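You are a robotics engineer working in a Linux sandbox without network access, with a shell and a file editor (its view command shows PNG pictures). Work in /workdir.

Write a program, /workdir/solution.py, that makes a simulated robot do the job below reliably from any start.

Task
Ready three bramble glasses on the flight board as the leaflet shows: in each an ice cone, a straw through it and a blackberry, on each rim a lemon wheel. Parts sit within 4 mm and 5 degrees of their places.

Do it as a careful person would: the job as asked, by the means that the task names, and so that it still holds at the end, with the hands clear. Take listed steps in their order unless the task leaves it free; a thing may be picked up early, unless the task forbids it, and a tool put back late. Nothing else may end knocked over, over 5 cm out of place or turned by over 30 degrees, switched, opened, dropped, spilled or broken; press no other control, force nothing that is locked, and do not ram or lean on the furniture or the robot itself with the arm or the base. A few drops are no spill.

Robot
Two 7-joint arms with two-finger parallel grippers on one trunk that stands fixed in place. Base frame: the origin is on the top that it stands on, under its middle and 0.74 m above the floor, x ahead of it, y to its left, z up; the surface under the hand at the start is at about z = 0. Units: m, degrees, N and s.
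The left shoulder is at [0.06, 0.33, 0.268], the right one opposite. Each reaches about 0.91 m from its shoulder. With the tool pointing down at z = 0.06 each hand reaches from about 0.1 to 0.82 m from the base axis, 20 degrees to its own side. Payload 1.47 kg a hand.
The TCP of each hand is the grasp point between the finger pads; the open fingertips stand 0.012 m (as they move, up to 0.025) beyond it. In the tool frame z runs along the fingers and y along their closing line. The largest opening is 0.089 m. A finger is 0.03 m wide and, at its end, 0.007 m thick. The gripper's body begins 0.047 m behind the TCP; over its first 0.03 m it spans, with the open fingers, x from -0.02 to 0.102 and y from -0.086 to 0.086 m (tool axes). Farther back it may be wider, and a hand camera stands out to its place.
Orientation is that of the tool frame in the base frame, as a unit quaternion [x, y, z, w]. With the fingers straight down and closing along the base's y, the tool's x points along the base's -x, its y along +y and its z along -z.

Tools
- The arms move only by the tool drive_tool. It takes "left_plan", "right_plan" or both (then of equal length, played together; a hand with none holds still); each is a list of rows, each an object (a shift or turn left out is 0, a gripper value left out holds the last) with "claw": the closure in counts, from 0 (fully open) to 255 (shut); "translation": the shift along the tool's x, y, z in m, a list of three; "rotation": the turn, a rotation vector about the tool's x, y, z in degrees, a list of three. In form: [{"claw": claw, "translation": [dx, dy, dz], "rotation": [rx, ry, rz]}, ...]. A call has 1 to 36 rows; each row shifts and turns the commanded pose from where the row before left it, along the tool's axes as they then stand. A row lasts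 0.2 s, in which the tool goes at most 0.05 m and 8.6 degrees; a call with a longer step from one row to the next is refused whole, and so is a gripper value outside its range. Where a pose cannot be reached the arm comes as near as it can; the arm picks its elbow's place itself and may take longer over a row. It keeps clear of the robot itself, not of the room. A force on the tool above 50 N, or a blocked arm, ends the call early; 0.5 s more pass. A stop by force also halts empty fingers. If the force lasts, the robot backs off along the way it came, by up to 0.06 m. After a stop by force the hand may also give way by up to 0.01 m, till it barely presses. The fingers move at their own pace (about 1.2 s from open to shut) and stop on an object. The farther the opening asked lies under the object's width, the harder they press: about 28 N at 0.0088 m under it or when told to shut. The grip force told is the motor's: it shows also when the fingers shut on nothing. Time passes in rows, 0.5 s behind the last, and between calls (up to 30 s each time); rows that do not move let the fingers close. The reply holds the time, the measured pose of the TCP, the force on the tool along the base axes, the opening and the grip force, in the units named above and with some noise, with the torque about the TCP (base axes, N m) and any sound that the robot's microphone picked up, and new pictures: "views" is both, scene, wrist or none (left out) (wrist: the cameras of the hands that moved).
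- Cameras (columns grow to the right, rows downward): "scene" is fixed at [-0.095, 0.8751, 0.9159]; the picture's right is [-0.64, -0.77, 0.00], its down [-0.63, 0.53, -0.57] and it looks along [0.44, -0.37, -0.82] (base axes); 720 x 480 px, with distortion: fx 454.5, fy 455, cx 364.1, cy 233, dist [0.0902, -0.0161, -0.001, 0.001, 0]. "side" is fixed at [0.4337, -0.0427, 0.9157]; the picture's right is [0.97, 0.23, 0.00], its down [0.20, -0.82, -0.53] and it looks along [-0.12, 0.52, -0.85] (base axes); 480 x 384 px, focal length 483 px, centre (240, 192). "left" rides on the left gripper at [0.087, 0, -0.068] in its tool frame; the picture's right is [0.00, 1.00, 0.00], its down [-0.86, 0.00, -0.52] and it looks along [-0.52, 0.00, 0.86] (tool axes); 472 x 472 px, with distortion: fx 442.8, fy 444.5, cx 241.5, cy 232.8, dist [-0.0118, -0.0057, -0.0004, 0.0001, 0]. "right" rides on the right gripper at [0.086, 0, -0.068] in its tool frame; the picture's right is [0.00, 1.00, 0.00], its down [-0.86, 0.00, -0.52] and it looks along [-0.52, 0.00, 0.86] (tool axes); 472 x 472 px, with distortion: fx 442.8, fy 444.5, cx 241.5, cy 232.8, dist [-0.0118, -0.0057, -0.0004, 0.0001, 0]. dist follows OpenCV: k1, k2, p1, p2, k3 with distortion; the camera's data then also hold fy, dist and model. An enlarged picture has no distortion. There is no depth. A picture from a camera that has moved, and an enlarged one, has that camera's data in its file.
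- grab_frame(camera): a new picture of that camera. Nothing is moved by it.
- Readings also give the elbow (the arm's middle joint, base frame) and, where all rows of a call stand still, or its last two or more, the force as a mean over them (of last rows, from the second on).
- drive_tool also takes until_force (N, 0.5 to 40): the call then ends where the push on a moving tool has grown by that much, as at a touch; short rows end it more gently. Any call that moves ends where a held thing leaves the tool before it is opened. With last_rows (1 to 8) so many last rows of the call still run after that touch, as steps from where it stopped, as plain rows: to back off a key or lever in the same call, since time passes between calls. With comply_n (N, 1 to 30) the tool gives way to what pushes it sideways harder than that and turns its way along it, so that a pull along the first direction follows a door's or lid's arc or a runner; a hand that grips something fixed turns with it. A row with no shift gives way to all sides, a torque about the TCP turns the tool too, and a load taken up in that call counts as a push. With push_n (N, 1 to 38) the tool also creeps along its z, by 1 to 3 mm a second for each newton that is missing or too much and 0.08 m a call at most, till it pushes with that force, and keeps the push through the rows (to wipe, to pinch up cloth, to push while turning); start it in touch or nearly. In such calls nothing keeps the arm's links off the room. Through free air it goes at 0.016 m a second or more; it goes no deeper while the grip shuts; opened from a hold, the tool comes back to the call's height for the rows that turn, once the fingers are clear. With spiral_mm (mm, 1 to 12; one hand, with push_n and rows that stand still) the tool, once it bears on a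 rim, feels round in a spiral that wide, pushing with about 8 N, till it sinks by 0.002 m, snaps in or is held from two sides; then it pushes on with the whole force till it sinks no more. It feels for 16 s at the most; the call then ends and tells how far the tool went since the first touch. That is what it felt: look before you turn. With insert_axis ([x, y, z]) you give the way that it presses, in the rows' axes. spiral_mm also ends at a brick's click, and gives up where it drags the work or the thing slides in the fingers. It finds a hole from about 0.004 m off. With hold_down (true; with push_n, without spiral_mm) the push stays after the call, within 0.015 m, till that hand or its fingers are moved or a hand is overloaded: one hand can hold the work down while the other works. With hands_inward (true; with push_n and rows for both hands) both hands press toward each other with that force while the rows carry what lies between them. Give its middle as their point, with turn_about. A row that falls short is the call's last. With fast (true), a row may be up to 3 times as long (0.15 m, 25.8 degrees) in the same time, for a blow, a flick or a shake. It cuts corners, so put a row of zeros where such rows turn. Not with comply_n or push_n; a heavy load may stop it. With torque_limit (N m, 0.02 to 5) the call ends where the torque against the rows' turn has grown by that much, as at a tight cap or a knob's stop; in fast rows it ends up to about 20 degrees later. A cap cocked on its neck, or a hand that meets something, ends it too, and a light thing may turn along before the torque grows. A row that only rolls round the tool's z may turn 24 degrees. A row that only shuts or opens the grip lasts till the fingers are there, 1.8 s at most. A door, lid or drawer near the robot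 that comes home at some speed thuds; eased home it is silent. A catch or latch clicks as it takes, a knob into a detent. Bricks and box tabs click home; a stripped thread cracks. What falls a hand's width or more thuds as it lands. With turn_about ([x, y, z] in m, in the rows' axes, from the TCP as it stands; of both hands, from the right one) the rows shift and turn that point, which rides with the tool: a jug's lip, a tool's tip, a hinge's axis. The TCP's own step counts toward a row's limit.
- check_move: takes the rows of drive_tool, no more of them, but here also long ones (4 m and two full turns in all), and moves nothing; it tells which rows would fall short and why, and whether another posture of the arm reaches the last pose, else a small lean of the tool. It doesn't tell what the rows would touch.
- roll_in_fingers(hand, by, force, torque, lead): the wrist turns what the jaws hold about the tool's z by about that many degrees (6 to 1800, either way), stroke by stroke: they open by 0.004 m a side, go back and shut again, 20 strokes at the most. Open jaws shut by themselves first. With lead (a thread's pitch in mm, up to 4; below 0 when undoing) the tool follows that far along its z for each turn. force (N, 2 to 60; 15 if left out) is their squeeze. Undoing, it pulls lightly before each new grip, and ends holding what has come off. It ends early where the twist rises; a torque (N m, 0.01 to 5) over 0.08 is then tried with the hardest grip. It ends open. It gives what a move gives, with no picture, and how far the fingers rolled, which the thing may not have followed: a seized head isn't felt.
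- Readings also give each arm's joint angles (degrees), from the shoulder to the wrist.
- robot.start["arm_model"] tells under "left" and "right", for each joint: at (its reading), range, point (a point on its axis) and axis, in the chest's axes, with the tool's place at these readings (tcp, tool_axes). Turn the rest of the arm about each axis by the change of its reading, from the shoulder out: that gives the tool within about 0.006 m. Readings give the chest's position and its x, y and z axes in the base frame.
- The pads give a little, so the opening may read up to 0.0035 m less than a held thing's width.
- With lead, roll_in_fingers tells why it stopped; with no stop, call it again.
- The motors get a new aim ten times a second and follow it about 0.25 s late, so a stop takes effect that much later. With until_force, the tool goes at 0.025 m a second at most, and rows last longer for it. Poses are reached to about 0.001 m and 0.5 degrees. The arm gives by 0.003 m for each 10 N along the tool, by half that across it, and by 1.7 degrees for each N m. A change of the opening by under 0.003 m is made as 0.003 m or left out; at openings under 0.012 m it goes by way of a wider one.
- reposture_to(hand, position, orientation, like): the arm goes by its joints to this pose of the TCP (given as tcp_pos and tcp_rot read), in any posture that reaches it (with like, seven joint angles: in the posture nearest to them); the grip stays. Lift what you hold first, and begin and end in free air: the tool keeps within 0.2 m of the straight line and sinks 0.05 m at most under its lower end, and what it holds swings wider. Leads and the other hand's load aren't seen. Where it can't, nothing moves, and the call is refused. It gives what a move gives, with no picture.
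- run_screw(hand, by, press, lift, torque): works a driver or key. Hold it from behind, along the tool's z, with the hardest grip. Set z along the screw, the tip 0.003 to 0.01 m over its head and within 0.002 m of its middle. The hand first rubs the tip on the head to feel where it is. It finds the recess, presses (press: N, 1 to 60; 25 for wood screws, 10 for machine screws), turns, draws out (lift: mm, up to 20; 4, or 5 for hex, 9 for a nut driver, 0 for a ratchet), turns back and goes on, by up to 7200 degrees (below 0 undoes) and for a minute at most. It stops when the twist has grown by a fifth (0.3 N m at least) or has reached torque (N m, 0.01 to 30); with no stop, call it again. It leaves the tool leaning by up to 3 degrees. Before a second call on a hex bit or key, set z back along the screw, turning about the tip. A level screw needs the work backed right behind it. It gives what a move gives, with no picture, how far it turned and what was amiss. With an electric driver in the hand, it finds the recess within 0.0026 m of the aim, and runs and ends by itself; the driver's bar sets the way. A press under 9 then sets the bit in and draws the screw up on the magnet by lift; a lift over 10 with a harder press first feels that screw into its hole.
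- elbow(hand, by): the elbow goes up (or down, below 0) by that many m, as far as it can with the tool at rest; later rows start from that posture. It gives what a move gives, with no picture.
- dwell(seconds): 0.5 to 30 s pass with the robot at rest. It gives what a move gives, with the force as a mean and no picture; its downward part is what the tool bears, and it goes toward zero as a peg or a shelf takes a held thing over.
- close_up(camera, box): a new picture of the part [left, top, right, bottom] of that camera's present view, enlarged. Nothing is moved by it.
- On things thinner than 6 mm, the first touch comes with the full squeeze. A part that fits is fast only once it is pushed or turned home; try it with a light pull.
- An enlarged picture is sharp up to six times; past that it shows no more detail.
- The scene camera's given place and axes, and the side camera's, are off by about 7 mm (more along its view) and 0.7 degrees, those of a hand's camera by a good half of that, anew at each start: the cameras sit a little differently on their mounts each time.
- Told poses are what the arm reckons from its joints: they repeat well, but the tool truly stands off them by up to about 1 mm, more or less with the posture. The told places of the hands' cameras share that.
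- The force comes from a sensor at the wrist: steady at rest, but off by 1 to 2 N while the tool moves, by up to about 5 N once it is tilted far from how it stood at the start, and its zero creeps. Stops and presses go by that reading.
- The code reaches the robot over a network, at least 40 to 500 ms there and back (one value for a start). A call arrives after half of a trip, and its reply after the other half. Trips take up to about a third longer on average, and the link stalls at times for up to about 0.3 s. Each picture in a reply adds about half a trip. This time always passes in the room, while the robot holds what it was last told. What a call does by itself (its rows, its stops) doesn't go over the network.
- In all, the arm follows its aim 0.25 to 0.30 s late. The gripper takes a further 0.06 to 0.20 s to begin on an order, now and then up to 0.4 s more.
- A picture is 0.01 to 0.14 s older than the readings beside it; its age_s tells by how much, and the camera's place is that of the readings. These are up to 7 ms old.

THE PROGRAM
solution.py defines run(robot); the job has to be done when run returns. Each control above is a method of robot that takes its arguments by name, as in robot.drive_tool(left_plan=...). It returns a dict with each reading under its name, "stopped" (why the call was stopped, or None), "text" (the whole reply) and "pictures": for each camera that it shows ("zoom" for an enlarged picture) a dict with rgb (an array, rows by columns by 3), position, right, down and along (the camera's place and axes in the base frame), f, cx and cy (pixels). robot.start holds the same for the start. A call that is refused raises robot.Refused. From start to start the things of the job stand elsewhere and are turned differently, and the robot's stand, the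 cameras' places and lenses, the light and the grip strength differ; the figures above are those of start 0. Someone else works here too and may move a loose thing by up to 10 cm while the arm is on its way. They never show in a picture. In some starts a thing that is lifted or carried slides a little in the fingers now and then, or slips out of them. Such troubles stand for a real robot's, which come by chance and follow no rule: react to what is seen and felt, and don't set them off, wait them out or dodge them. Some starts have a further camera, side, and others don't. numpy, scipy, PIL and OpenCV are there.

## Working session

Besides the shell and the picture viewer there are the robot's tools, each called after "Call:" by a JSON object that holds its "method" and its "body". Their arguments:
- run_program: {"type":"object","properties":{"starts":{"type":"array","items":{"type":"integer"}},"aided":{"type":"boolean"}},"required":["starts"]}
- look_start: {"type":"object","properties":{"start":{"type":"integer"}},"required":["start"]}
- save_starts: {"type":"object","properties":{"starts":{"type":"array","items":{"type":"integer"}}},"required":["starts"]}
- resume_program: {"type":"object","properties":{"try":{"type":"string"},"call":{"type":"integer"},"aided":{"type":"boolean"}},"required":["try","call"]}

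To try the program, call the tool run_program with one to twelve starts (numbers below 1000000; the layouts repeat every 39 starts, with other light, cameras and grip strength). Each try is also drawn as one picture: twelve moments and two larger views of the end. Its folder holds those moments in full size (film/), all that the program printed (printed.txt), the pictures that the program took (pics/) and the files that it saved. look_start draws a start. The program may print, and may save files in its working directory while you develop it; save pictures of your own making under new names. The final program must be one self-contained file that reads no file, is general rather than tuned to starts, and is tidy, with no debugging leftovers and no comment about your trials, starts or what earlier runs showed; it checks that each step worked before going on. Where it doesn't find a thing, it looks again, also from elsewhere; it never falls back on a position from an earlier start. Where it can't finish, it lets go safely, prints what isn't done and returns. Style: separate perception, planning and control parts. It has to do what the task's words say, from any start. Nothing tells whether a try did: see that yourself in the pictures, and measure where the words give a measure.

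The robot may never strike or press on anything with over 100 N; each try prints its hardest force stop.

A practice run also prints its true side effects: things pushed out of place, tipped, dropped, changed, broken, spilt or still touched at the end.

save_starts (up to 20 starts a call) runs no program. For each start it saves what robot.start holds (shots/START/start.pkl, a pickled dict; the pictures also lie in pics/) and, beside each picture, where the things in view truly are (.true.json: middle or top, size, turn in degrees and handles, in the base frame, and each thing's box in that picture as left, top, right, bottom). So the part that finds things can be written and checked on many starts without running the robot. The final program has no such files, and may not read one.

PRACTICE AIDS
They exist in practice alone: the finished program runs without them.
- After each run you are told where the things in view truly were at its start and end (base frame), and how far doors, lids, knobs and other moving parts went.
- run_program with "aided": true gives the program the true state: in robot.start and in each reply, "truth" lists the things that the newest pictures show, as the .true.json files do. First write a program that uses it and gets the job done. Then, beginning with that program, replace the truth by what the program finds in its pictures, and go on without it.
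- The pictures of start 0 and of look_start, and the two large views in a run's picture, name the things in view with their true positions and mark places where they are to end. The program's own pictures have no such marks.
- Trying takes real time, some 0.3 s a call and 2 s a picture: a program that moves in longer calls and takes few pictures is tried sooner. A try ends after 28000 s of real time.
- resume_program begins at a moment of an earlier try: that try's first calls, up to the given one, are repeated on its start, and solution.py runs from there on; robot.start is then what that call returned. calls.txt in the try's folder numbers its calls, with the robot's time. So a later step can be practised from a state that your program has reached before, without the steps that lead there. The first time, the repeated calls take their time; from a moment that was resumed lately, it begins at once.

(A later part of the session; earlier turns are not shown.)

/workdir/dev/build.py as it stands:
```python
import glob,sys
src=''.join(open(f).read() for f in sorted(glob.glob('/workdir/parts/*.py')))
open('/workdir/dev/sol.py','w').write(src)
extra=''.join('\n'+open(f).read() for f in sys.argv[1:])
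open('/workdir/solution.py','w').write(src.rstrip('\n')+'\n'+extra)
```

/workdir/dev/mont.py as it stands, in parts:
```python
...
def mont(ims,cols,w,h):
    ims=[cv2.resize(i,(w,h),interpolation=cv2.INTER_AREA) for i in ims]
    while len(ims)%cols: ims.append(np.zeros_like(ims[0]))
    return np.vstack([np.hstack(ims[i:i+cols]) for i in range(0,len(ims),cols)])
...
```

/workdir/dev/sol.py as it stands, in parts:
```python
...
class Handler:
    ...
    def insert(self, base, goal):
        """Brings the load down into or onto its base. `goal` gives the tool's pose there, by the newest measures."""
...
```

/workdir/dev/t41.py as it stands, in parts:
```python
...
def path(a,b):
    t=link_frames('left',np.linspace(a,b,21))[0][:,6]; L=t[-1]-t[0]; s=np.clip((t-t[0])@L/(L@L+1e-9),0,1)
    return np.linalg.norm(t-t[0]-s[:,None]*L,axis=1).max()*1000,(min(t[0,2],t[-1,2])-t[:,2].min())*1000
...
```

View /workdir/runs/083_start127/film.png

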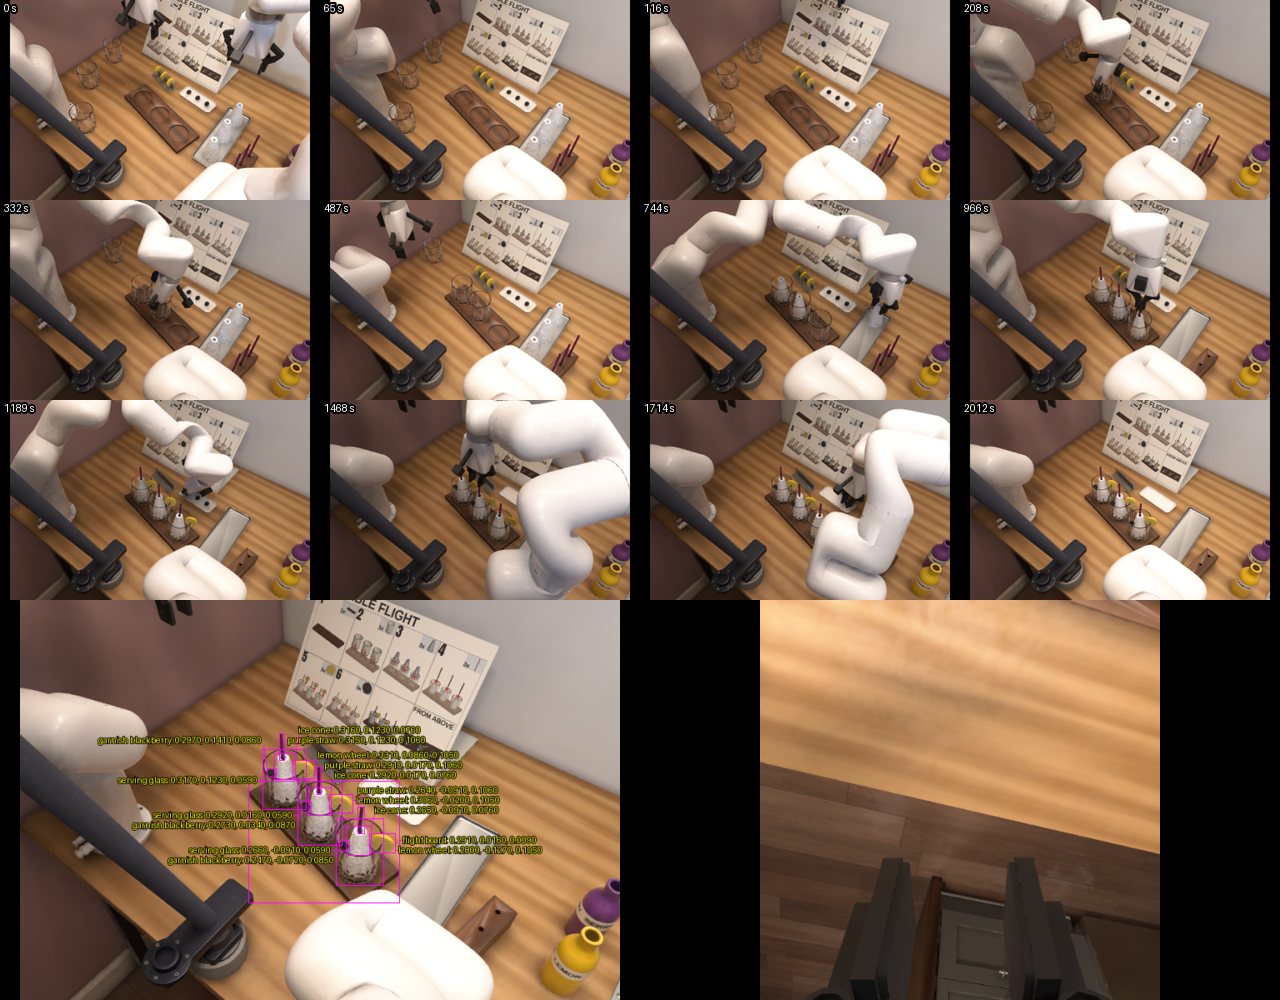

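```bash
cd /workdir; ls runs/083_start127/pics/*.png | xargs -n1 basename | sort -n | tail -32 | tr '\n' ' '; sed -n '1215,1380p' runs/083_start127/calls.txt | awk '{printf "%s:%s:%s ",$1,$2,substr($4,1,2)}'; cat dev/mont.py
```

```text
1159_right.png 1167_right.png 1171_right.png 1237_left.png 1239_left.png 1250_right.png 1255_right.png 1263_left.png 1265_left.png 1276_right.png 1279_right.png 1433_right.png 1435_right.png 1439_right.png 1443_right.png 1455_right.png 1458_right.png 1460_right.png 1462_right.png 1469_right.png 1473_right.png 1478_right.png 1481_right.png 1506_right.png 1511_right.png 1514_right.png 1517_right.png 1520_right.png 1523_right.png 1525_right.png 1528_right.png 1530_right.png 1215:1661.8:dr 1216:1662.7:dr 1217:1662.9:gr 1218:1664.7:dr 1219:1665.6:dr 1220:1665.7:gr 1221:1667.8:dr 1222:1668.7:dr 1223:1669.5:dr 1224:1672.0:dr 1225:1673.0:dr 1226:1674.0:dr 1227:1675.1:dr 1228:1676.2:dr 1229:1677.5:dr 1230:1678.7:dw 1231:1679.8:dw 1232:1681.0:dw 1233:1682.1:dw 1234:1683.3:dw 1235:1686.8:dr 1236:1687.7:dr 1237:1688.8:dr 1238:1689.7:dr 1239:1690.8:dr 1240:1694.9:dr 1241:1695.8:dr 1242:1696.8:dr 1243:1698.0:dr 1244:1699.0:dr 1245:1702.3:dr 1246:1703.2:dr 1247:1704.3:dr 1248:1705.8:dr 1249:1706.9:dr 1250:1708.2:dr 1251:1709.3:dw 1252:1710.5:dw 1253:1711.6:dw 1254:1712.8:dw 1255:1713.9:dw 1256:1717.6:dr 1257:1718.5:dr 1258:1719.6:dr 1259:1720.7:dr 1260:1721.8:dr 1261:1723.1:dr 1262:1724.3:dw 1263:1725.4:dw 1264:1726.5:dw 1265:1727.7:dw 1266:1728.9:dw 1267:1733.0:dr 1268:1733.8:dr 1269:1735.0:dr 1270:1736.0:dr 1271:1737.1:dr 1272:1740.9:dr 1273:1741.8:dr 1274:1743.1:dr 1275:1744.2:dr 1276:1745.3:dr 1277:1749.4:dr 1278:1750.3:dr 1279:1751.4:dr 1280:1752.5:dr 1281:1753.6:dr 1282:1757.7:dr 1283:1758.6:dr 1284:1759.7:dr 1285:1760.8:dr 1286:1761.9:dr 1287:1766.4:dr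 1288:1767.3:dr 1289:1768.3:dr 1290:1769.7:dr 1291:1771.0:dr 1292:1774.0:dr 1293:1774.9:dr 1294:1776.0:dr 1295:1777.0:dr 1296:1778.3:dr 1297:1779.6:dr 1298:1780.7:dw 1299:1781.8:dw 1300:1783.0:dw 1301:1784.2:dw 1302:1785.3:dw 1303:1789.2:dr 1304:1790.1:dr 1305:1791.2:dr 1306:1792.3:dr 1307:1793.4:dr 1308:1797.3:dr 1309:1798.2:dr 1310:1799.3:dr 1311:1800.7:dr 1312:1801.8:dr 1313:1805.3:dr 1314:1806.2:dr 1315:1807.3:dr 1316:1808.4:dr 1317:1809.5:dr 1318:1810.8:dr 1319:1812.0:dw 1320:1813.1:dw 1321:1814.2:dw 1322:1815.4:dw 1323:1816.5:dw 1324:1819.8:dr 1325:1820.8:dr 1326:1821.9:dr 1327:1823.0:dr 1328:1824.1:dr 1329:1825.2:dr 1330:1826.3:dw 1331:1827.4:dw 1332:1828.6:dw 1333:1829.7:dw 1334:1830.9:dw 1335:1834.8:dr 1336:1835.7:dr 1337:1836.8:dr 1338:1837.9:dr 1339:1839.0:dr 1340:1843.1:dr 1341:1844.0:dr 1342:1845.1:dr 1343:1846.2:dr 1344:1847.3:dr 1345:1851.6:dr 1346:1852.5:dr 1347:1853.5:dr 1348:1854.7:dr 1349:1855.7:dr 1350:1859.2:dr 1351:1860.1:dr 1352:1861.2:dr 1353:1862.7:dr 1354:1863.8:dr 1355:1865.1:dr 1356:1866.2:dw 1357:1867.4:dw 1358:1868.5:dw 1359:1869.7:dw 1360:1870.8:dw 1361:1874.7:dr 1362:1875.6:dr 1363:1876.7:dr 1364:1878.2:dr 1365:1879.3:dr 1366:1880.3:dr 1367:1881.5:dw 1368:1882.6:dw 1369:1883.8:dw 1370:1885.0:dw 1371:1886.1:dw 1372:1886.2:gr 1373:1888.2:dr 1374:1888.4:gr 1375:1890.5:re 1376:1891.6:re 1377:1891.7:ch 1378:1891.9:gr 1379:1893.5:dr 1380:1894.4:dr import pickle,numpy as np,cv2,sys
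def mont(ims,cols,w,h):
    ims=[cv2.resize(i,(w,h),interpolation=cv2.INTER_AREA) for i in ims]
    while len(ims)%cols: ims.append(np.zeros_like(ims[0]))
    return np.vstack([np.hstack(ims[i:i+cols]) for i in range(0,len(ims),cols)])
if __name__=='__main__':
    for name,ss in (('a',range(1,10)),('b',range(10,19))):
        ims=[]
        for s in ss:
            d=pickle.load(open(f'shots/{s}/start.pkl','rb'))
            im=d['pictures']['scene']['rgb'][:,:,::-1].copy()
            cv2.putText(im,str(s),(5,30),0,1,(0,255,0),2)
            ims.append(im)
        cv2.imwrite(f'dev/m_{name}.jpg',mont(ims,3,660,440))
```

```bash
cd /workdir; python3 - <<'P'
import cv2,sys; sys.path.insert(0,'dev'); from mont import mont
import glob,os
fs=sorted(glob.glob('runs/083_start127/pics/*.png'),key=lambda f:int(os.path.basename(f).split('_')[0]))
print([os.path.basename(f) for f in fs[-62:-30]])
ims=[]
for n in ('1276_right','1279_right','1433_right','1435_right','1439_right','1443_right','1455_right','1458_right'):
    im=cv2.imread(f'runs/083_start127/pics/{n}.png'); cv2.putText(im,n,(5,20),0,.6,(0,255,0),2); ims.append(im)
cv2.imwrite('dev/v.jpg',mont(ims,4,400,400))
P
```

```text
['950_left.png', '953_left.png', '961_left.png', '965_left.png', '970_left.png', '974_left.png', '995_left.png', '1000_left.png', '1003_left.png', '1007_right.png', '1009_right.png', '1011_right.png', '1014_right.png', '1017_right.png', '1019_right.png', '1021_right.png', '1029_right.png', '1033_right.png', '1080_right.png', '1082_right.png', '1086_right.png', '1090_right.png', '1102_right.png', '1105_right.png', '1113_right.png', '1130_right.png', '1134_right.png', '1138_right.png', '1152_right.png', '1156_right.png', '1159_right.png', '1167_right.png']
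```

View /workdir/dev/v.jpg

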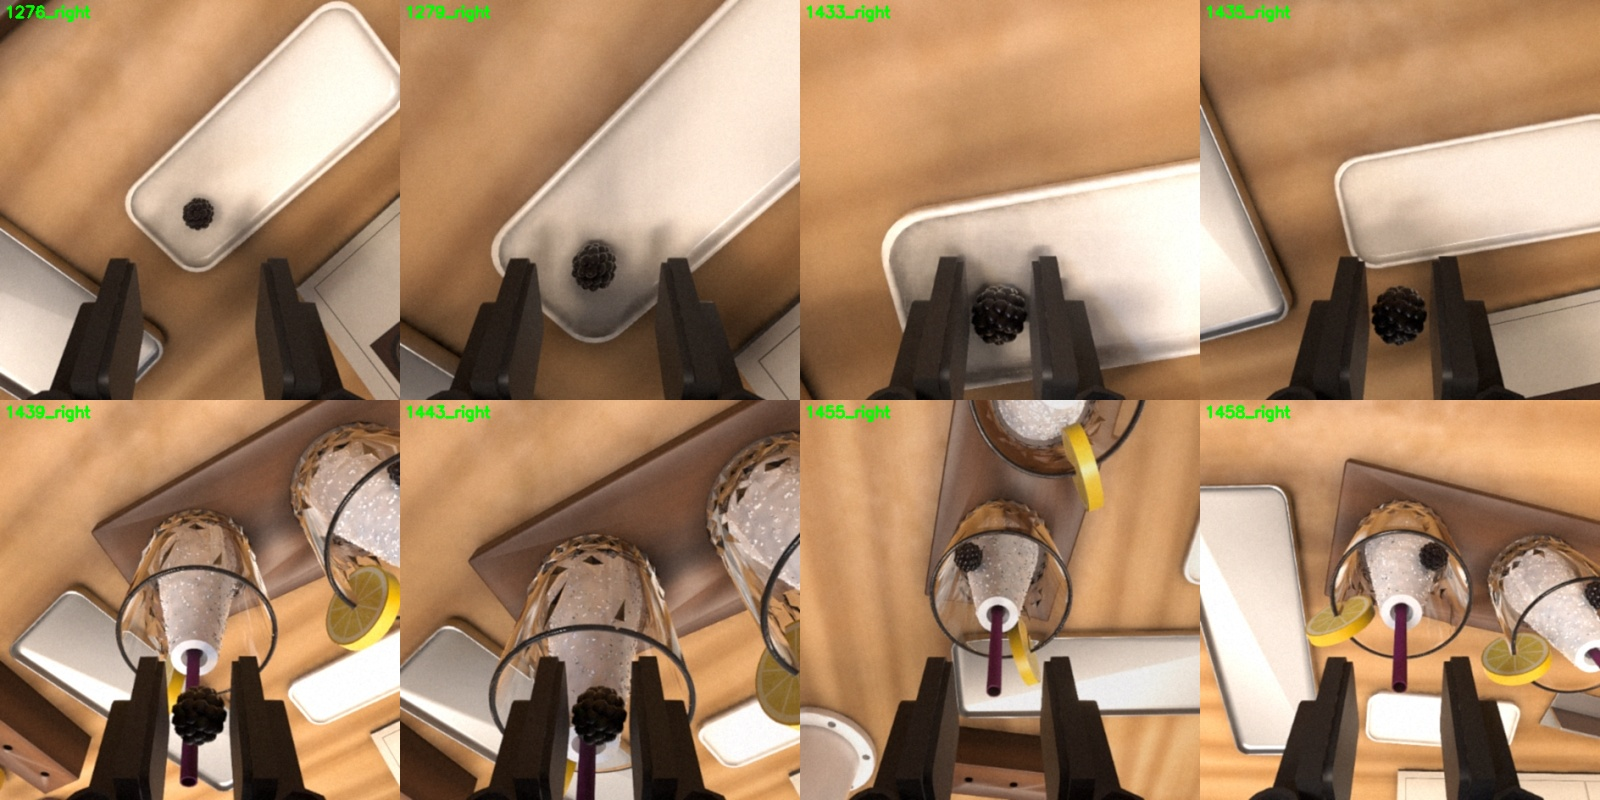

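```bash
cd /workdir; python3 dev/build.py dev/debug.py; cat parts/23_fit.py
```

```text
# ======================================================================================
# Perception: fitting outlines
# ======================================================================================

def circle(radius, z, count=48):
    return heading(np.arange(count) * 2 * np.pi / count) * radius + z * UP


def on_wheel(radius, count, y=0.0):
    return circle(radius, y, count)[:, [1, 2, 0]]


BOARD_SOLID = np.array([[x * BOARD_LENGTH, y * BOARD_WIDTH, z * BOARD_TOP]
                        for x in (-0.5, 0.5) for y in (-0.5, 0.5) for z in (-0.5, 0.5)])
CONE_SOLID = np.vstack([circle(CONE_FOOT_RADIUS, -CONE_HEIGHT / 2), circle(CONE_TOP_RADIUS, CONE_HEIGHT / 2)])
STRAW_SOLID = np.vstack([circle(STRAW_RADIUS, z * STRAW_LENGTH, 12) for z in (-0.5, 0.5)])
WHEEL_SOLID = np.vstack([circle(WHEEL_RADIUS, y * WHEEL_THICKNESS)[:, [0, 2, 1]] for y in (-0.5, 0.5)])
SPHERE = np.vstack([circle(np.cos(latitude), np.sin(latitude), 32) for latitude in np.linspace(-1.5, 1.5, 17)])
BERRY_SOLID = SPHERE * BERRY_AXES * BERRY_LOOK
GLASS_SOLID = np.vstack([circle(SEAT_RADIUS, -GLASS_HEIGHT / 2), circle(RIM_RADIUS + LIP_RADIUS, GLASS_HEIGHT / 2)])
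SOLIDS = {GLASS: GLASS_SOLID, CONE: CONE_SOLID, STRAW: STRAW_SOLID, WHEEL: WHEEL_SOLID, BERRY: BERRY_SOLID}
FACES = {kind: np.unique(ConvexHull(solid).equations.round(6), axis=0) for kind, solid in SOLIDS.items()}


@dataclass
class Trace:
    """Points of an outline in the part's frame, with their outward normals in one picture."""
    view: View
    points: np.ndarray
    normals: np.ndarray
    cues: tuple             # (channel, sign, offset): `sign` times the channel falls outward at that offset
    weight: float = 1.0

    def responses(self, pose, shifts, side=1.1):
        """How well the picture shows the outline (0 to 1) at its pixels plus `shifts` (points, k, 2); NaN if hidden."""
        points, normals, total = pose.apply(self.points), self.normals[:, None], 0
        pixels, size = self.view.project(points)[:, None] + shifts, self.view.pixel_size(points)[:, None, None]
        for channel, sign, offset in self.cues:
            image = self.view.channel(channel)
            inner, outer = (sample(image, pixels + normals * (offset / size + s)) for s in (-side, side))
            fall = np.abs(inner - outer) if sign == 0 else np.maximum(sign * (inner - outer), 0)
            total = total + fall / (fall + (0.1 if channel in MIXES else 0.25))
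        return np.where(self.view.hides(points)[:, None], np.nan, total / len(self.cues))

    @property
    def weights(self):
        return np.full(len(self.points), 20 * self.weight / len(self.points))


def ring_trace(view, pose, points, cues, weight=1.0):
    pixels = view.project(pose.apply(points))
    along = np.roll(pixels, -1, 0) - np.roll(pixels, 1, 0)
    normals = unit(along[:, ::-1] * [1, -1] + 1e-9)
    return Trace(view, points, normals * np.sign(np.sum(normals * (pixels - pixels.mean(0)))), cues, weight)


def silhouette_trace(view, pose, solid, cues, weight=1.0, count=80):
    """The outline of a convex solid; half of the points go by its length, half by its bending."""
    pixels = view.project(pose.apply(solid))
    first = cv2.convexHull(pixels.astype(np.float32), returnPoints=False)[:, 0]
    second = np.roll(first, -1)
    along = pixels[second] - pixels[first]
    length, bend = np.linalg.norm(along, axis=1), np.abs(wrap(bearing(along) - np.roll(bearing(along), 1)))
    ends = np.r_[0, np.cumsum(length / length.sum() + (bend + np.roll(bend, -1)) / (2 * bend.sum()))]
    place = np.interp((np.arange(count) + 0.5) * 2 / count, ends, np.arange(len(ends)))
    edge, share = place.astype(int), (0.1 + 0.8 * (place % 1))[:, None]
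    normals = unit(along[edge, ::-1] * [1, -1] + 1e-9)
    return Trace(view, solid[first[edge]] * (1 - share) + solid[second[edge]] * share, normals, cues, weight)


def glass_traces(view, pose):
    lip = (("grey", 1, -LIP_RADIUS), ("grey", -1, LIP_RADIUS))
    rim = circle(RIM_RADIUS, GLASS_HEIGHT / 2 - LIP_RADIUS / 2, 96)
    if pose.tilt > LYING:
        return [ring_trace(view, pose, rim, lip, 0.3),
                silhouette_trace(view, pose, GLASS_SOLID * [0.96, 0.96, 1], (("grey", 0, 0),))]
    return [ring_trace(view, pose, rim, lip)]


def cone_traces(view, pose):
    """The dark bore, as far as the funnel's lip leaves it in sight; in glare the lip and the top's edge do not show."""
    if pose.tilt > LYING:
        return [silhouette_trace(view, pose, CONE_SOLID, (("grey", 1, 0), ("grey", 0, 0), ("pale", 1, 0)))]
    top, eye = CONE_HEIGHT / 2, pose.inverse().apply(view.eye().pos)
    mouth = circle(CONE_BORE, top) + at_height(eye, 0) * FUNNEL_DEPTH / max(eye[2] - top + FUNNEL_DEPTH, 0.02)
    mouth[:, :2] *= np.minimum(1, FUNNEL_RADIUS / np.linalg.norm(mouth[:, :2], axis=1, keepdims=True))
    traces = [ring_trace(view, pose, mouth, (("grey", -1, 0),)),
              silhouette_trace(view, pose, CONE_SOLID, (("grey", 0, 0),), 0.4)]
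    if not view.glares(pose.apply(circle(CONE_TOP_RADIUS - 0.002, top))):
        traces += [ring_trace(view, pose, circle(FUNNEL_RADIUS, top), (("grey", -1, 0),), 0.6),
                   ring_trace(view, pose, circle(CONE_TOP_RADIUS, top), (("grey", 0, 0),), 0.8)]
    return traces


def straw_traces(view, pose):
    traces = [silhouette_trace(view, pose, STRAW_SOLID, (("magenta", 1, 0), ("purple", 1, 0), ("grey", -1, 0))),
              ring_trace(view, pose, circle(STRAW_BORE, STRAW_LENGTH / 2, 24), (("grey", -1, 0),), 0.5)]
    return traces[:1] if pose.tilt > LYING else traces


def wheel_traces(view, pose):
    if Part(WHEEL, pose).lying:     # its face may glare white, and its rind is lost in the shade
        face = on_wheel(WHEEL_RADIUS - 0.0005, 64, np.sign(pose.rot[2, 1]) * WHEEL_THICKNESS / 2)
        return [ring_trace(view, pose, face, (("grey", 1, 0),))]
    return [silhouette_trace(view, pose, WHEEL_SOLID, (("gold", 1, 0), ("grey", 0, 0)))]


def berry_traces(view, pose):
    return [silhouette_trace(view, pose, BERRY_SOLID, (("grey", -1, 0),))]


def board_traces(view, pose):
    seat = circle(SEAT_RADIUS, BOARD_TOP / 2)
    seats = [ring_trace(view, pose, seat + [k * SEAT_PITCH, 0, 0], (("grey", -1, 0),), 0.5) for k in (-1, 0, 1)]
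    return seats + [silhouette_trace(view, pose, BOARD_SOLID, (("grey", -1, 0), ("wood", -1, 0)), count=160)]


TRACES = {BOARD: board_traces, GLASS: glass_traces, CONE: cone_traces, STRAW: straw_traces, WHEEL: wheel_traces,
          BERRY: berry_traces}
LEAST_QUALITY = {BOARD: 0.2, GLASS: 0.28, CONE: 0.26, STRAW: 0.42, WHEEL: 0.36, BERRY: 0.35}
LEAST_SHOWN = {BOARD: 0.08, GLASS: 0.15, CONE: 0.2, STRAW: 0.2, WHEEL: 0.2, BERRY: 0.2}
STEEP_ENOUGH = 1.05     # a flatter line of sight shows neither a glass's rim nor a shift on the table well


def slide(direction, spread):
    """A freedom of a fit: a shift, with the spread to expect."""
    return np.r_[np.asarray(direction) * spread, 0, 0, 0]


def swivel(axis, spread):
    """A freedom of a fit: a turn about an axis through the fit's pivot, with the spread to expect."""
    return np.r_[0, 0, 0, np.asarray(axis) * spread]


def on_table(spread, turn=0.0):
    return [slide((1, 0, 0), spread), slide((0, 1, 0), spread)] + [swivel(UP, turn)] * (turn > 0)


@dataclass
class Fit:
    pose: Pose
    quality: float      # how well the pictures show the outline there, 0 to 1
    shown: float        # the share of the outline that the best picture has in view
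    matches: list       # (trace, pixels found, weights)

    def confirms(self, kind):
        return self.shown > LEAST_SHOWN[kind] and self.quality > LEAST_QUALITY[kind]

    def refutes(self, kind):
        """Whether the place is in view and clearly does not show the part."""
        return self.shown > LEAST_SHOWN[kind] and self.quality < 0.65 * LEAST_QUALITY[kind]


def fit_outline(traces_of, views, start, freedoms, searched=3, pivot=None):
    """Moves a pose along its freedoms till its outline lies on the edges in the pictures.

    The first `searched` freedoms are tried out over 2.5 spreads; then each point is drawn to its nearest edge."""
    freedoms, pivot = np.array(freedoms), start.pos if pivot is None else pivot
    count, searched = len(freedoms), min(searched, len(freedoms))
    views = [view for view in views if view.depth(start.pos) > 0.04]
    if not views:
        return Fit(start, 0.0, 0.0, [])

    def pose_at(x):
        twist = x @ freedoms
        turn = matrix_of(twist[3:])
        return Pose(pivot + twist[:3] + turn @ (start.pos - pivot), turn @ start.rot)

    def linearised(x):
        """The traces at x, and how their pixels move with each freedom (points, freedoms, 2)."""
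        traces = [trace for view in views for trace in traces_of(view, pose_at(x))]
        poses = [pose_at(x + 0.01 * e) for e in np.vstack([np.zeros(count), np.eye(count)])]
        pixels = [np.stack([t.view.project(pose.apply(t.points)) for pose in poses], 1) for t in traces]
        return traces, [100 * (p[:, 1:] - p[:, :1]) for p in pixels]

    x, span = np.zeros(count), np.full(searched, 2.5)
    for _ in range(3):
        traces, motions = linearised(x)
        travel = 2 * span * np.percentile(np.linalg.norm(np.concatenate(motions)[:, :searched], axis=2), 90, axis=0)
        pace = max(1.5, (np.prod(travel + 3) / 3000) ** (1 / searched))
        axes = [np.linspace(-s, s, 2 * int(t / pace / 2) + 3) for s, t in zip(span, travel)]
        trials = np.stack(np.meshgrid(*axes), -1).reshape(-1, searched)
        responses = [t.responses(pose_at(x), trials @ m[:, :searched], 0.6 + pace / 2) for t, m in zip(traces, motions)]
        score = (sum(t.weights @ np.nan_to_num(r, nan=0.15) for t, r in zip(traces, responses))
                 / sum(t.weights.sum() for t in traces))
        x[:searched] += trials[np.argmax(score - 0.003 * ((x[:searched] + trials) ** 2).sum(1))]
        span = np.minimum(span, [2.5 * (axis[1] - axis[0]) for axis in axes])
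        if pace == 1.5:
            break

    steps = np.arange(-7, 7.1, 0.5)
    for windows in ((3.0, 2.5, 2.0), (2.0, 1.6, 1.6), (1.6, 1.3, 1.3, 1.3)):
        traces, motions = linearised(x)
        normals, weights = (np.concatenate([getattr(t, name) for t in traces]) for name in ("normals", "weights"))
        pixels = np.concatenate([t.view.project(pose_at(x).apply(t.points)) for t in traces])
        slopes = np.einsum("nfp,np->nf", np.concatenate(motions), normals)
        raw = np.concatenate([t.responses(pose_at(x), t.normals[:, None] * steps[:, None]) for t in traces])
        response, change = np.nan_to_num(raw), np.zeros(count)
        for window in windows:
            pull = response ** 6 * np.exp(-0.5 * ((steps - (slopes @ change)[:, None]) / window) ** 2)
            found = (pull @ steps) / (pull.sum(1) + 1e-12)
            trust = weights * pull.max(1) ** (1 / 3) / (1 + ((found - slopes @ change) / window * 2) ** 2) / 0.3 ** 2
            change = np.linalg.solve(slopes.T * trust @ slopes + np.eye(count), slopes.T @ (trust * found) - x)
        x = x + change
    off = np.abs(steps - (slopes @ change)[:, None])
    visible = np.isfinite(raw[:, len(steps) // 2])
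    sharpness = (response * (off <= 1)).max(1) - np.average(response, 1, (off >= 3.5) + 1e-9)
    quality = float(sharpness @ (weights * visible) / max(weights @ visible, 1e-6))
    cuts = np.cumsum([len(t.points) for t in traces])[:-1]
    shown = max(part.mean() for part in np.array_split(visible, len(views)))
    return Fit(pose_at(x), quality, float(shown),
               list(zip(traces, np.split(pixels + normals * found[:, None], cuts), np.split(trust * visible, cuts))))


def fit_standing(part, views, spread):
    """Fits a part that stands where it is believed to, give or take about 2.5 times `spread`."""
    turn = {BOARD: 3 * spread, WHEEL: 0.1, BERRY: 0.2}.get(part.kind, 0.03 * part.lying)
    return fit_outline(TRACES[part.kind], views, part.pose, on_table(spread, turn))


def fit_freely(part, views, spread):
    """Fits a part that may also stand higher or lower, or lean; this takes views from two sides."""
    kind, leans = part.kind, [swivel(axis, 0.04) for axis in np.eye(3)[:2]]
    if kind is STRAW:
        freedoms = on_table(spread) + leans + [slide(UP, 0.002)]
        return fit_outline(straw_traces, views, part.pose, freedoms, 4, part.pose.apply(0.05 * UP))
    turns = {WHEEL: leans + [swivel(UP, 0.1)], BERRY: [swivel(UP, 0.3)]}.get(kind, [])
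    rise = slide(UP, 2 * spread if kind is BERRY else spread)
    return fit_outline(TRACES[kind], views, part.pose, on_table(spread) + [rise] + turns)


def grip_axes(tool):
    """The level direction in the plane of the pads, and the closing line."""
    return unit(np.cross(tool.rot[:, 1], UP)), tool.rot[:, 1]


def fit_gripped(part, view):
    """Fits a part that the fingers have closed on, while it still rests where it stood."""
    along, across = grip_axes(view.tool)
    if part.kind is STRAW:
        freedoms = [swivel(across, 0.02), swivel(along, 0.006), slide(across, 0.0005)]
        return fit_outline(straw_traces, [view], part.pose, freedoms, pivot=part.pose.apply(-STRAW_LENGTH / 2 * UP))
    freedoms = [slide(across, 0.001)] + [slide(along, 0.001)] * bool(view.slant(part.pos) < STEEP_ENOUGH)
    return fit_outline(TRACES[part.kind], [view], part.pose, freedoms)


def fit_held(part, view):
    """Fits a carried part: it may have slid, but not upward, and a straw may have swung between the pads.

    One picture does not tell how far off a small part is, so that gets only one freedom in the plane of the pads."""
    along, across = grip_axes(view.tool)
    down, level, sideways = slide(UP, 0.003), slide(along, 0.0006), slide(across, 0.0007)
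    if part.lying and part.kind is not BERRY:
        choices = [[sideways]]
    elif part.kind is STRAW:
        end_in_sight = view.shows(part.pose.apply(-STRAW_LENGTH / 2 * UP))
        swings = [swivel(across, 0.025)] * bool(end_in_sight) + [swivel(along, 0.006), sideways]
        choices = [[down] + swings, swings]
    elif part.kind is GLASS:
        choices = [[down, level, sideways], [level, sideways]]
    else:
        choices = [[down, sideways], [sideways]] if view.slant(part.pos) > 0.4 else [[sideways]]
    for freedoms in choices:
        fit = fit_outline(TRACES[part.kind], [view], part.pose, freedoms, pivot=view.tool.apply(0.015 * UP))
        if fit.pose.pos[2] < part.pos[2] + 0.0012:
            break
    return fit
```

Call:
{"method": "run_program", "body": {"starts": [127], "aided": true}}

```text
start 127: the program ran to its end; ended at 1570 s after 1219 calls; force stops 0; side effects: none; picture: runs/084_start127/film.png
truly, at the start (base frame, m): flight board middle [0.291, 0.016, 0.009], turned -103.0 degrees; serving glass middle [0.085, 0.206, 0.048], turned 173.0 degrees; ice cone middle [0.268, -0.225, 0.054], turned -89.0 degrees; purple straw middle [0.231, -0.319, 0.088], turned -99.0 degrees; garnish blackberry middle [0.461, -0.006, 0.013], turned -15.0 degrees; lemon wheel middle [0.469, 0.164, 0.032], turned -17.0 degrees; serving glass middle [0.427, 0.394, 0.048], turned 110.0 degrees; ice cone middle [0.358, -0.224, 0.054], turned -19.0 degrees; purple straw middle [0.275, -0.326, 0.088], turned -99.0 degrees; garnish blackberry middle [0.456, -0.051, 0.013], turned -6.0 degrees; lemon wheel middle [0.456, 0.121, 0.032], turned -17.0 degrees; serving glass middle [0.246, 0.358, 0.048], turned 73.0 degrees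; ice cone middle [0.448, -0.222, 0.054], turned 51.0 degrees; purple straw middle [0.32, -0.334, 0.088], turned -99.0 degrees; garnish blackberry middle [0.452, -0.097, 0.013], turned 3.0 degrees; lemon wheel middle [0.443, 0.078, 0.032], turned -17.0 degrees
truly, at the end (base frame, m): flight board middle [0.291, 0.016, 0.009], turned -103.0 degrees; serving glass middle [0.291, 0.015, 0.059], turned 114.0 degrees; ice cone middle [0.291, 0.016, 0.076], turned -27.0 degrees; purple straw middle [0.316, 0.122, 0.106], turned -33.0 degrees; garnish blackberry middle [0.298, 0.141, 0.087], turned 49.0 degrees; lemon wheel middle [0.28, -0.129, 0.105], turned -69.0 degrees; serving glass middle [0.266, -0.092, 0.059], turned 33.0 degrees; ice cone middle [0.317, 0.122, 0.076], turned 33.0 degrees; purple straw middle [0.29, 0.016, 0.106], turned -6.0 degrees; garnish blackberry middle [0.271, 0.033, 0.087], turned 49.0 degrees; lemon wheel middle [0.304, -0.021, 0.105], turned -69.0 degrees; serving glass middle [0.317, 0.122, 0.059], turned 16.0 degrees; ice cone middle [0.266, -0.092, 0.076], turned 33.0 degrees; purple straw middle [0.265, -0.092, 0.106], turned -142.0 degrees; garnish blackberry middle [0.246, -0.075, 0.086], turned 45.0 degrees; lemon wheel middle [0.331, 0.086, 0.105], turned -69.0 degrees
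All three glasses are ready.
```

```bash
cd /workdir; grep -n "blackberry" runs/084_start127/log.txt | grep -v FINAL | cut -c1-170 | head -40; python3 - <<'P'
import cv2,sys; sys.path.insert(0,'dev'); from mont import mont
ims=[]
for n in ('1000_left','1003_left','1029_right','1033_right','1080_right','1167_right','1171_right','1237_left','1239_left','1250_right','1263_left','1265_left'):
    im=cv2.imread(f'runs/083_start127/pics/{n}.png'); cv2.putText(im,n,(5,20),0,.6,(0,255,0),2); ims.append(im)
cv2.imwrite('dev/v.jpg',mont(ims,4,400,400))
P
cat runs/083_start127/pics/1237_left.json
```

```text
31:  68   v29 find_loose standing blackberry q 0.73 sh 1.00 moved [ 0. -0.  0.] tilt 0.0 ERR [ 0.6 -0.5  0. ] tilt 0 yaw -2
32:  68   v29 find_loose standing blackberry q 0.72 sh 1.00 moved [0. 0. 0.] tilt 0.0 ERR [ 0.7 -0.5  0. ] tilt 0 yaw -4
33:  68   v29 find_loose standing blackberry q 0.70 sh 1.00 moved [-0.  0.  0.] tilt 0.0 ERR [-0.3  0.4  0. ] tilt 0 yaw -5
34:  68 stock blackberry [[453.0, -98.0, 13.0], [457.0, -52.0, 13.0], [461.0, -6.0, 13.0]]
366: 813 == blackberry 1 t=1045
370: 821   v164 approach standing blackberry q 0.62 sh 1.00 moved [-0.1 -0.4  0. ] tilt 0.0 ERR [-0.4 -0.   0. ] tilt 0 yaw -2
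371: 825   v165 approach standing blackberry q 0.59 sh 1.00 moved [ 0.2 -0.1  0. ] tilt 0.0 ERR [-0.2 -0.1  0. ] tilt 0 yaw 2
374: 845   v166 take gripped blackberry q 0.60 sh 0.75 moved [ 0.4 -0.2 -0. ] tilt 0.0 ERR [ 0.2 -0.3 -0. ] tilt 0 yaw 1
375: 847   v167 sight_load held blackberry q 0.72 sh 0.76 moved [-0.1  0.  -0.8] tilt 0.2 ERR [-0.3 -0.4 -0.2] tilt 0 yaw 1
376: 852   v168 sight_load held blackberry q 0.64 sh 0.76 moved [0.1 0.1 0.7] tilt 14.9 ERR [ 0.6  0.4 -0.4] tilt 15 yaw 2
378: 855   v169 sight_load held blackberry q 0.72 sh 0.76 moved [-0.1 -0.1 -0.3] tilt 15.0 ERR [ 0.7 -0.1 -0.4] tilt 15 yaw 2
385: 887   v171 inspect freely blackberry q 0.71 sh 0.88 moved [0.4 0.5 7.5] tilt 15.0 ERR [ 0.3 -0.1 -0.5] tilt 20 yaw -1
386: 887   MISFIT ice cone [-2.   0.8 -0.8] 0 blackberry [0.5 0.9 7.5] 15 
397: 910   v175 inspect freely blackberry q 0.70 sh 0.85 moved [ 0.1 -0.4 -6.4] tilt 15.0 ERR [ 0.3 -0.5 -0.9] tilt 20 yaw -3
398: 910   MISFIT ice cone [-0.8  0.5 -0.6] 0 blackberry [0.7 0.5 1.4] 15 
399: 910 == blackberry 0 t=1164
407: 935   v183 approach standing blackberry q 0.75 sh 1.00 moved [1.3 0.6 0. ] tilt 0.0 ERR [2.  0.1 0. ] tilt 0 yaw -3
408: 939   v184 approach standing blackberry q 0.53 sh 1.00 moved [ 0.3 -0.2  0. ] tilt 0.0 ERR [ 2.3 -0.1  0. ] tilt 0 yaw -1
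411:1000   v185 take gripped blackberry q 0.50 sh 0.78 moved [-0.3 -0.6  0. ] tilt 0.0 ERR [1.  0.3 0. ] tilt 0 yaw -0
412:1002   v186 sight_load held blackberry q 0.49 sh 0.78 moved [-0.2  0.   0. ] tilt 0.1 ERR [ 0.8 -0.2  0.4] tilt 0 yaw -0
414:1006   v187 sight_load held blackberry q 0.61 sh 0.78 moved [ 0.1  0.1 -0.3] tilt 30.0 ERR [ 1.3  0.8 -1. ] tilt 30 yaw -0
416:1010   v188 sight_load held blackberry q 0.67 sh 0.78 moved [-0.1 -0.1  0.1] tilt 29.8 ERR [ 0.8  0.4 -1.1] tilt 30 yaw -0
423:1025   v190 inspect freely blackberry q 0.70 sh 0.79 moved [ 0.4 -0.  11.1] tilt 30.0 ERR [0.9 0.9 0.1] tilt 18 yaw -2
424:1025   MISFIT ice cone [-2.3  1.  -0.6] 0 blackberry [ 0.2 -0.  10.8] 30 
434:1050   v194 inspect freely blackberry q 0.68 sh 0.86 moved [ 0.4 -0.3 -7.4] tilt 30.0 ERR [ 1.3  0.5 -0.6] tilt 18 yaw -2
435:1050   MISFIT ice cone [-0.7  0.7 -0.8] 0 blackberry [ 0.3 -0.2  3.3] 30 
445:1083   v197 inspect freely blackberry q 0.68 sh 0.85 moved [ 0.3 -0.1 -1.9] tilt 30.0 ERR [ 1.6  0.4 -0.5] tilt 18 yaw -1
446:1083   MISFIT ice cone [-0.3  0.5 -0.7] 0 blackberry [ 0.4 -0.4  1.5] 30 
447:1083 == blackberry -1 t=1397
451:1091   v198 approach standing blackberry q 0.75 sh 1.00 moved [1.1 0.5 0. ] tilt 0.0 ERR [1.7 0.  0. ] tilt 0 yaw -3
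452:1095   v199 approach standing blackberry q 0.75 sh 1.00 moved [-0.3 -0.1  0. ] tilt 0.0 ERR [ 1.5 -0.1  0. ] tilt 0 yaw -2
455:1126   v200 take gripped blackberry q 0.50 sh 0.80 moved [ 0.3  0.2 -0. ] tilt 0.0 ERR [ 1.8  0.1 -0. ] tilt 0 yaw -2
456:1128   v201 sight_load held blackberry q 0.71 sh 0.80 moved [-0.3 -0.   0. ] tilt 0.0 ERR [ 1.1  0.2 -0.3] tilt 0 yaw -2
457:1131   v202 sight_load held blackberry q 0.59 sh 0.80 moved [-0.1 -0.2 -0.1] tilt 30.3 ERR [ 0.4  1.  -0.4] tilt 30 yaw -1
459:1135   v203 sight_load held blackberry q 0.58 sh 0.80 moved [0.2 0.2 0.6] tilt 30.1 ERR [0.5 0.6 0.4] tilt 30 yaw -1
465:1153   v205 inspect freely blackberry q 0.68 sh 0.69 moved [ 0.8 -1.   6.2] tilt 30.0 ERR [ 0.9  1.  -0.8] tilt 21 yaw -6
466:1153   MISFIT ice cone [-1.8  0.5 -1. ] 0 blackberry [-0.4 -0.5  6. ] 30 
475:1176   v209 inspect freely blackberry q 0.69 sh 0.86 moved [-0.2 -0.1 -2.3] tilt 30.0 ERR [ 0.7  0.9 -1.2] tilt 22 yaw -4
476:1176   MISFIT ice cone [-1.4  0.5 -0.8] 0 blackberry [-0.4 -0.5  3.9] 30 
484:1202   v212 inspect freely blackberry q 0.68 sh 0.86 moved [ 0.4  0.  -3.7] tilt 30.0 ERR [ 1.1  0.9 -0.8] tilt 25 yaw -3
{"position": [0.5517, -0.0966, 0.3264], "right": [0.0027, -1.0, -0.0031], "down": [-0.9555, -0.0035, 0.2951], "along": [-0.2951, 0.0021, -0.9555], "f": 442.8, "cx": 241.5, "cy": 232.8, "fy": 444.5, "dist": [-0.0118, -0.0057, -0.0004, 0.0001, 0], "model": "radial", "age_s": 0.095}
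```

View /workdir/dev/v.jpg

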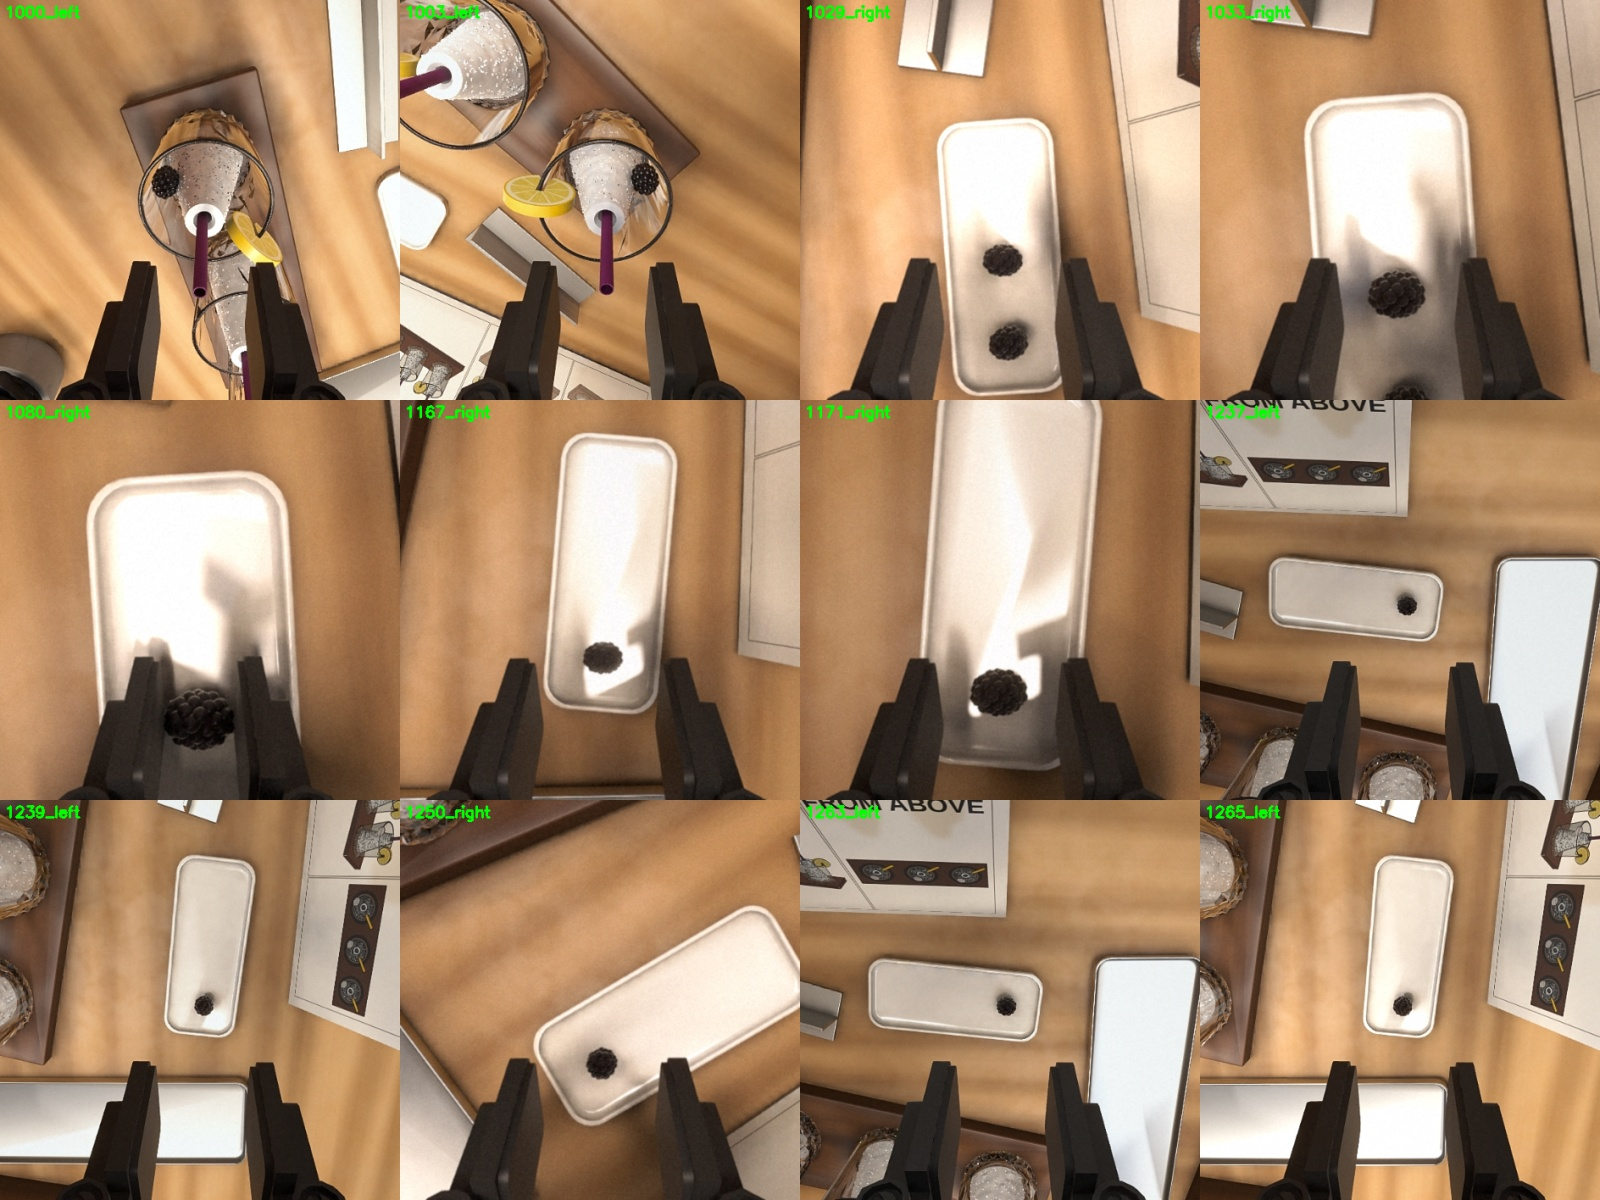

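```bash
cd /workdir; sed -n '1108,1182p' runs/083_start127/calls.txt | awk '{printf "%s:%.1f:%s ",$1,$2-p,substr($4,1,2); p=$2}'; echo; cat runs/083_start127/pics/1171_right.json; sed -n 447,456p runs/084_start127/log.txt | cut -c1-150; sed -n 405,411p runs/084_start127/log.txt | cut -c1-150; cat dev/probe.py | head -20
```

```text
1108:1506.2:dr 1109:0.9:dr 1110:0.1:gr 1111:1.8:dr 1112:1.1:dr 1113:0.9:dr 1114:0.2:gr 1115:1.0:dr 1116:0.9:dr 1117:1.1:dr 1118:2.5:dr 1119:0.9:dr 1120:1.1:dr 1121:0.8:dr 1122:1.1:dr 1123:1.1:dr 1124:1.2:dw 1125:1.1:dw 1126:1.2:dw 1127:1.1:dw 1128:1.2:dw 1129:3.1:dr 1130:0.9:dr 1131:1.1:dr 1132:1.1:dr 1133:1.1:dr 1134:1.9:dr 1135:1.1:dw 1136:1.2:dw 1137:1.1:dw 1138:1.2:dw 1139:1.1:dw 1140:3.5:dr 1141:0.9:dr 1142:1.1:dr 1143:1.4:dr 1144:1.1:dr 1145:1.1:dr 1146:1.2:dw 1147:1.1:dw 1148:1.2:dw 1149:1.1:dw 1150:1.2:dw 1151:3.5:dr 1152:0.9:dr 1153:1.3:dr 1154:1.6:dr 1155:1.2:dr 1156:3.5:dr 1157:0.9:dr 1158:1.1:dr 1159:1.5:dr 1160:1.1:dr 1161:4.3:dr 1162:0.8:dr 1163:1.2:dr 1164:1.6:dr 1165:1.1:dr 1166:3.5:dr 1167:1.6:dr 1168:1.2:dr 1169:1.6:dr 1170:1.1:dr 1171:1.7:dr 1172:1.3:dr 1173:1.3:dr 1174:1.8:re 1175:1.8:re 1176:1.9:re 1177:1.6:re 1178:1.9:re 1179:0.1:gr 1180:2.9:re 1181:0.1:gr 1182:5.0:re 
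{"position": [0.4556, -0.0611, 0.1641], "right": [0.9999, -0.0116, 0.0007], "down": [-0.0116, -0.9998, 0.0168], "along": [0.0004, -0.0168, -0.9999], "f": 442.8, "cx": 241.5, "cy": 232.8, "fy": 444.5, "dist": [-0.0118, -0.0057, -0.0004, 0.0001, 0], "model": "radial", "age_s": 0.084}1083 == blackberry -1 t=1397
1083   eff right 2.8
1083   eff left 3.7
1086   OFFPOSTURE [  26.8    1.9   -5.9  137.5   47.5   39.8 -107. ] got [ 7.1  0.2 -7.2 -0.2  0.2  0.4 -0.2]
1091   v198 approach standing blackberry q 0.75 sh 1.00 moved [1.1 0.5 0. ] tilt 0.0 ERR [1.7 0.  0. ] tilt 0 yaw -3
1095   v199 approach standing blackberry q 0.75 sh 1.00 moved [-0.3 -0.1  0. ] tilt 0.0 ERR [ 1.5 -0.1  0. ] tilt 0 yaw -2
1099   feel False [0.2 0.  0.7] [-0.1 -0.1 -0.8] lean -30
1125   closed 22.3 mm 1.4 N lean -30 t=1451
1126   v200 take gripped blackberry q 0.50 sh 0.80 moved [ 0.3  0.2 -0. ] tilt 0.0 ERR [ 1.8  0.1 -0. ] tilt 0 yaw -2
1128   v201 sight_load held blackberry q 0.71 sh 0.80 moved [-0.3 -0.   0. ] tilt 0.0 ERR [ 1.1  0.2 -0.3] tilt 0 yaw -2
 930   OFFPOSTURE [ 32.9   3.2  -3.3 137.5  52.2  29.3 -94.4] got [-3.4  0.2  3.3 -0.2 -0.4  0.3  0.4]
 931   travel cost 3.1 approach
 935   v183 approach standing blackberry q 0.75 sh 1.00 moved [1.3 0.6 0. ] tilt 0.0 ERR [2.  0.1 0. ] tilt 0 yaw -3
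 939   v184 approach standing blackberry q 0.53 sh 1.00 moved [ 0.3 -0.2  0. ] tilt 0.0 ERR [ 2.3 -0.1  0. ] tilt 0 yaw -1
 943   feel False [ 0.2 -0.3  0.2] [ 0.2 -0.3 -1.2] lean -30
 999   closed 22.0 mm 1.1 N lean -30 t=1301
1000   v185 take gripped blackberry q 0.50 sh 0.78 moved [-0.3 -0.6  0. ] tilt 0.0 ERR [1.  0.3 0. ] tilt 0 yaw -0
import pickle
def run(robot):
    j=Job(robot); j.scene.room.wall_y=.93; j.idle.arm.park(); arm=j.worker.arm; hand=j.worker.hand; D=[]; rng=np.random.default_rng(1)
    _rep=Hand.reposture
    def rep(s,q):
        a=s.posture
        try: _rep(s,q); D.append((a,q,s.posture,0))
        except Refusal: D.append((a,q,s.posture,1)); raise
        except Setback: D.append((a,q,s.posture,2)); raise
    Hand.reposture=rep; balls=hand_balls(.03); hand.set_opening(.03)
    while len(D)<1100:
        pos=np.array([rng.uniform(0,.42),rng.uniform(0,.7),rng.uniform(.26,.38)]); rot=tool_axes(rng.uniform(0,6.3),rng.uniform(-.7,.7))
        q=postures('left',pos,rot)
        if not len(q): continue
        q=q[arm.space().gap(q,balls)>.002]; q=q[link_frames('left',q)[0][:,3,2]>.3]
        k=rng.choice([0,0,0,1,2,4,6,6,-1]); q=q[np.abs(q[:,k])>np.radians(70 if k==1 else 135)] if k>=0 else q
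        if not len(q): continue
        try: arm.travel([Stand(rot,[pos],posture=q[rng.integers(len(q))])])
        except Setback as e: pass
    pickle.dump(D,open('rep.pkl','wb')); print(len(D),Counter(d[3] for d in D))
```

```bash
cd /workdir; cat > dev/exp15.py <<'P'

def run(robot):
    print("\n".join(l for l in robot.start["text"].split("\n") if not l.startswith("left_") and not l.startswith("chest"))[:900])
    for _ in range(2):
        r = robot.dwell(seconds=0.5); print(r["right_opening"], r["right_finger_force"], r["right_wrist_force"], r["right_tcp_pos"])
P
python3 dev/build.py dev/exp15.py
```

```text
(no output)
```

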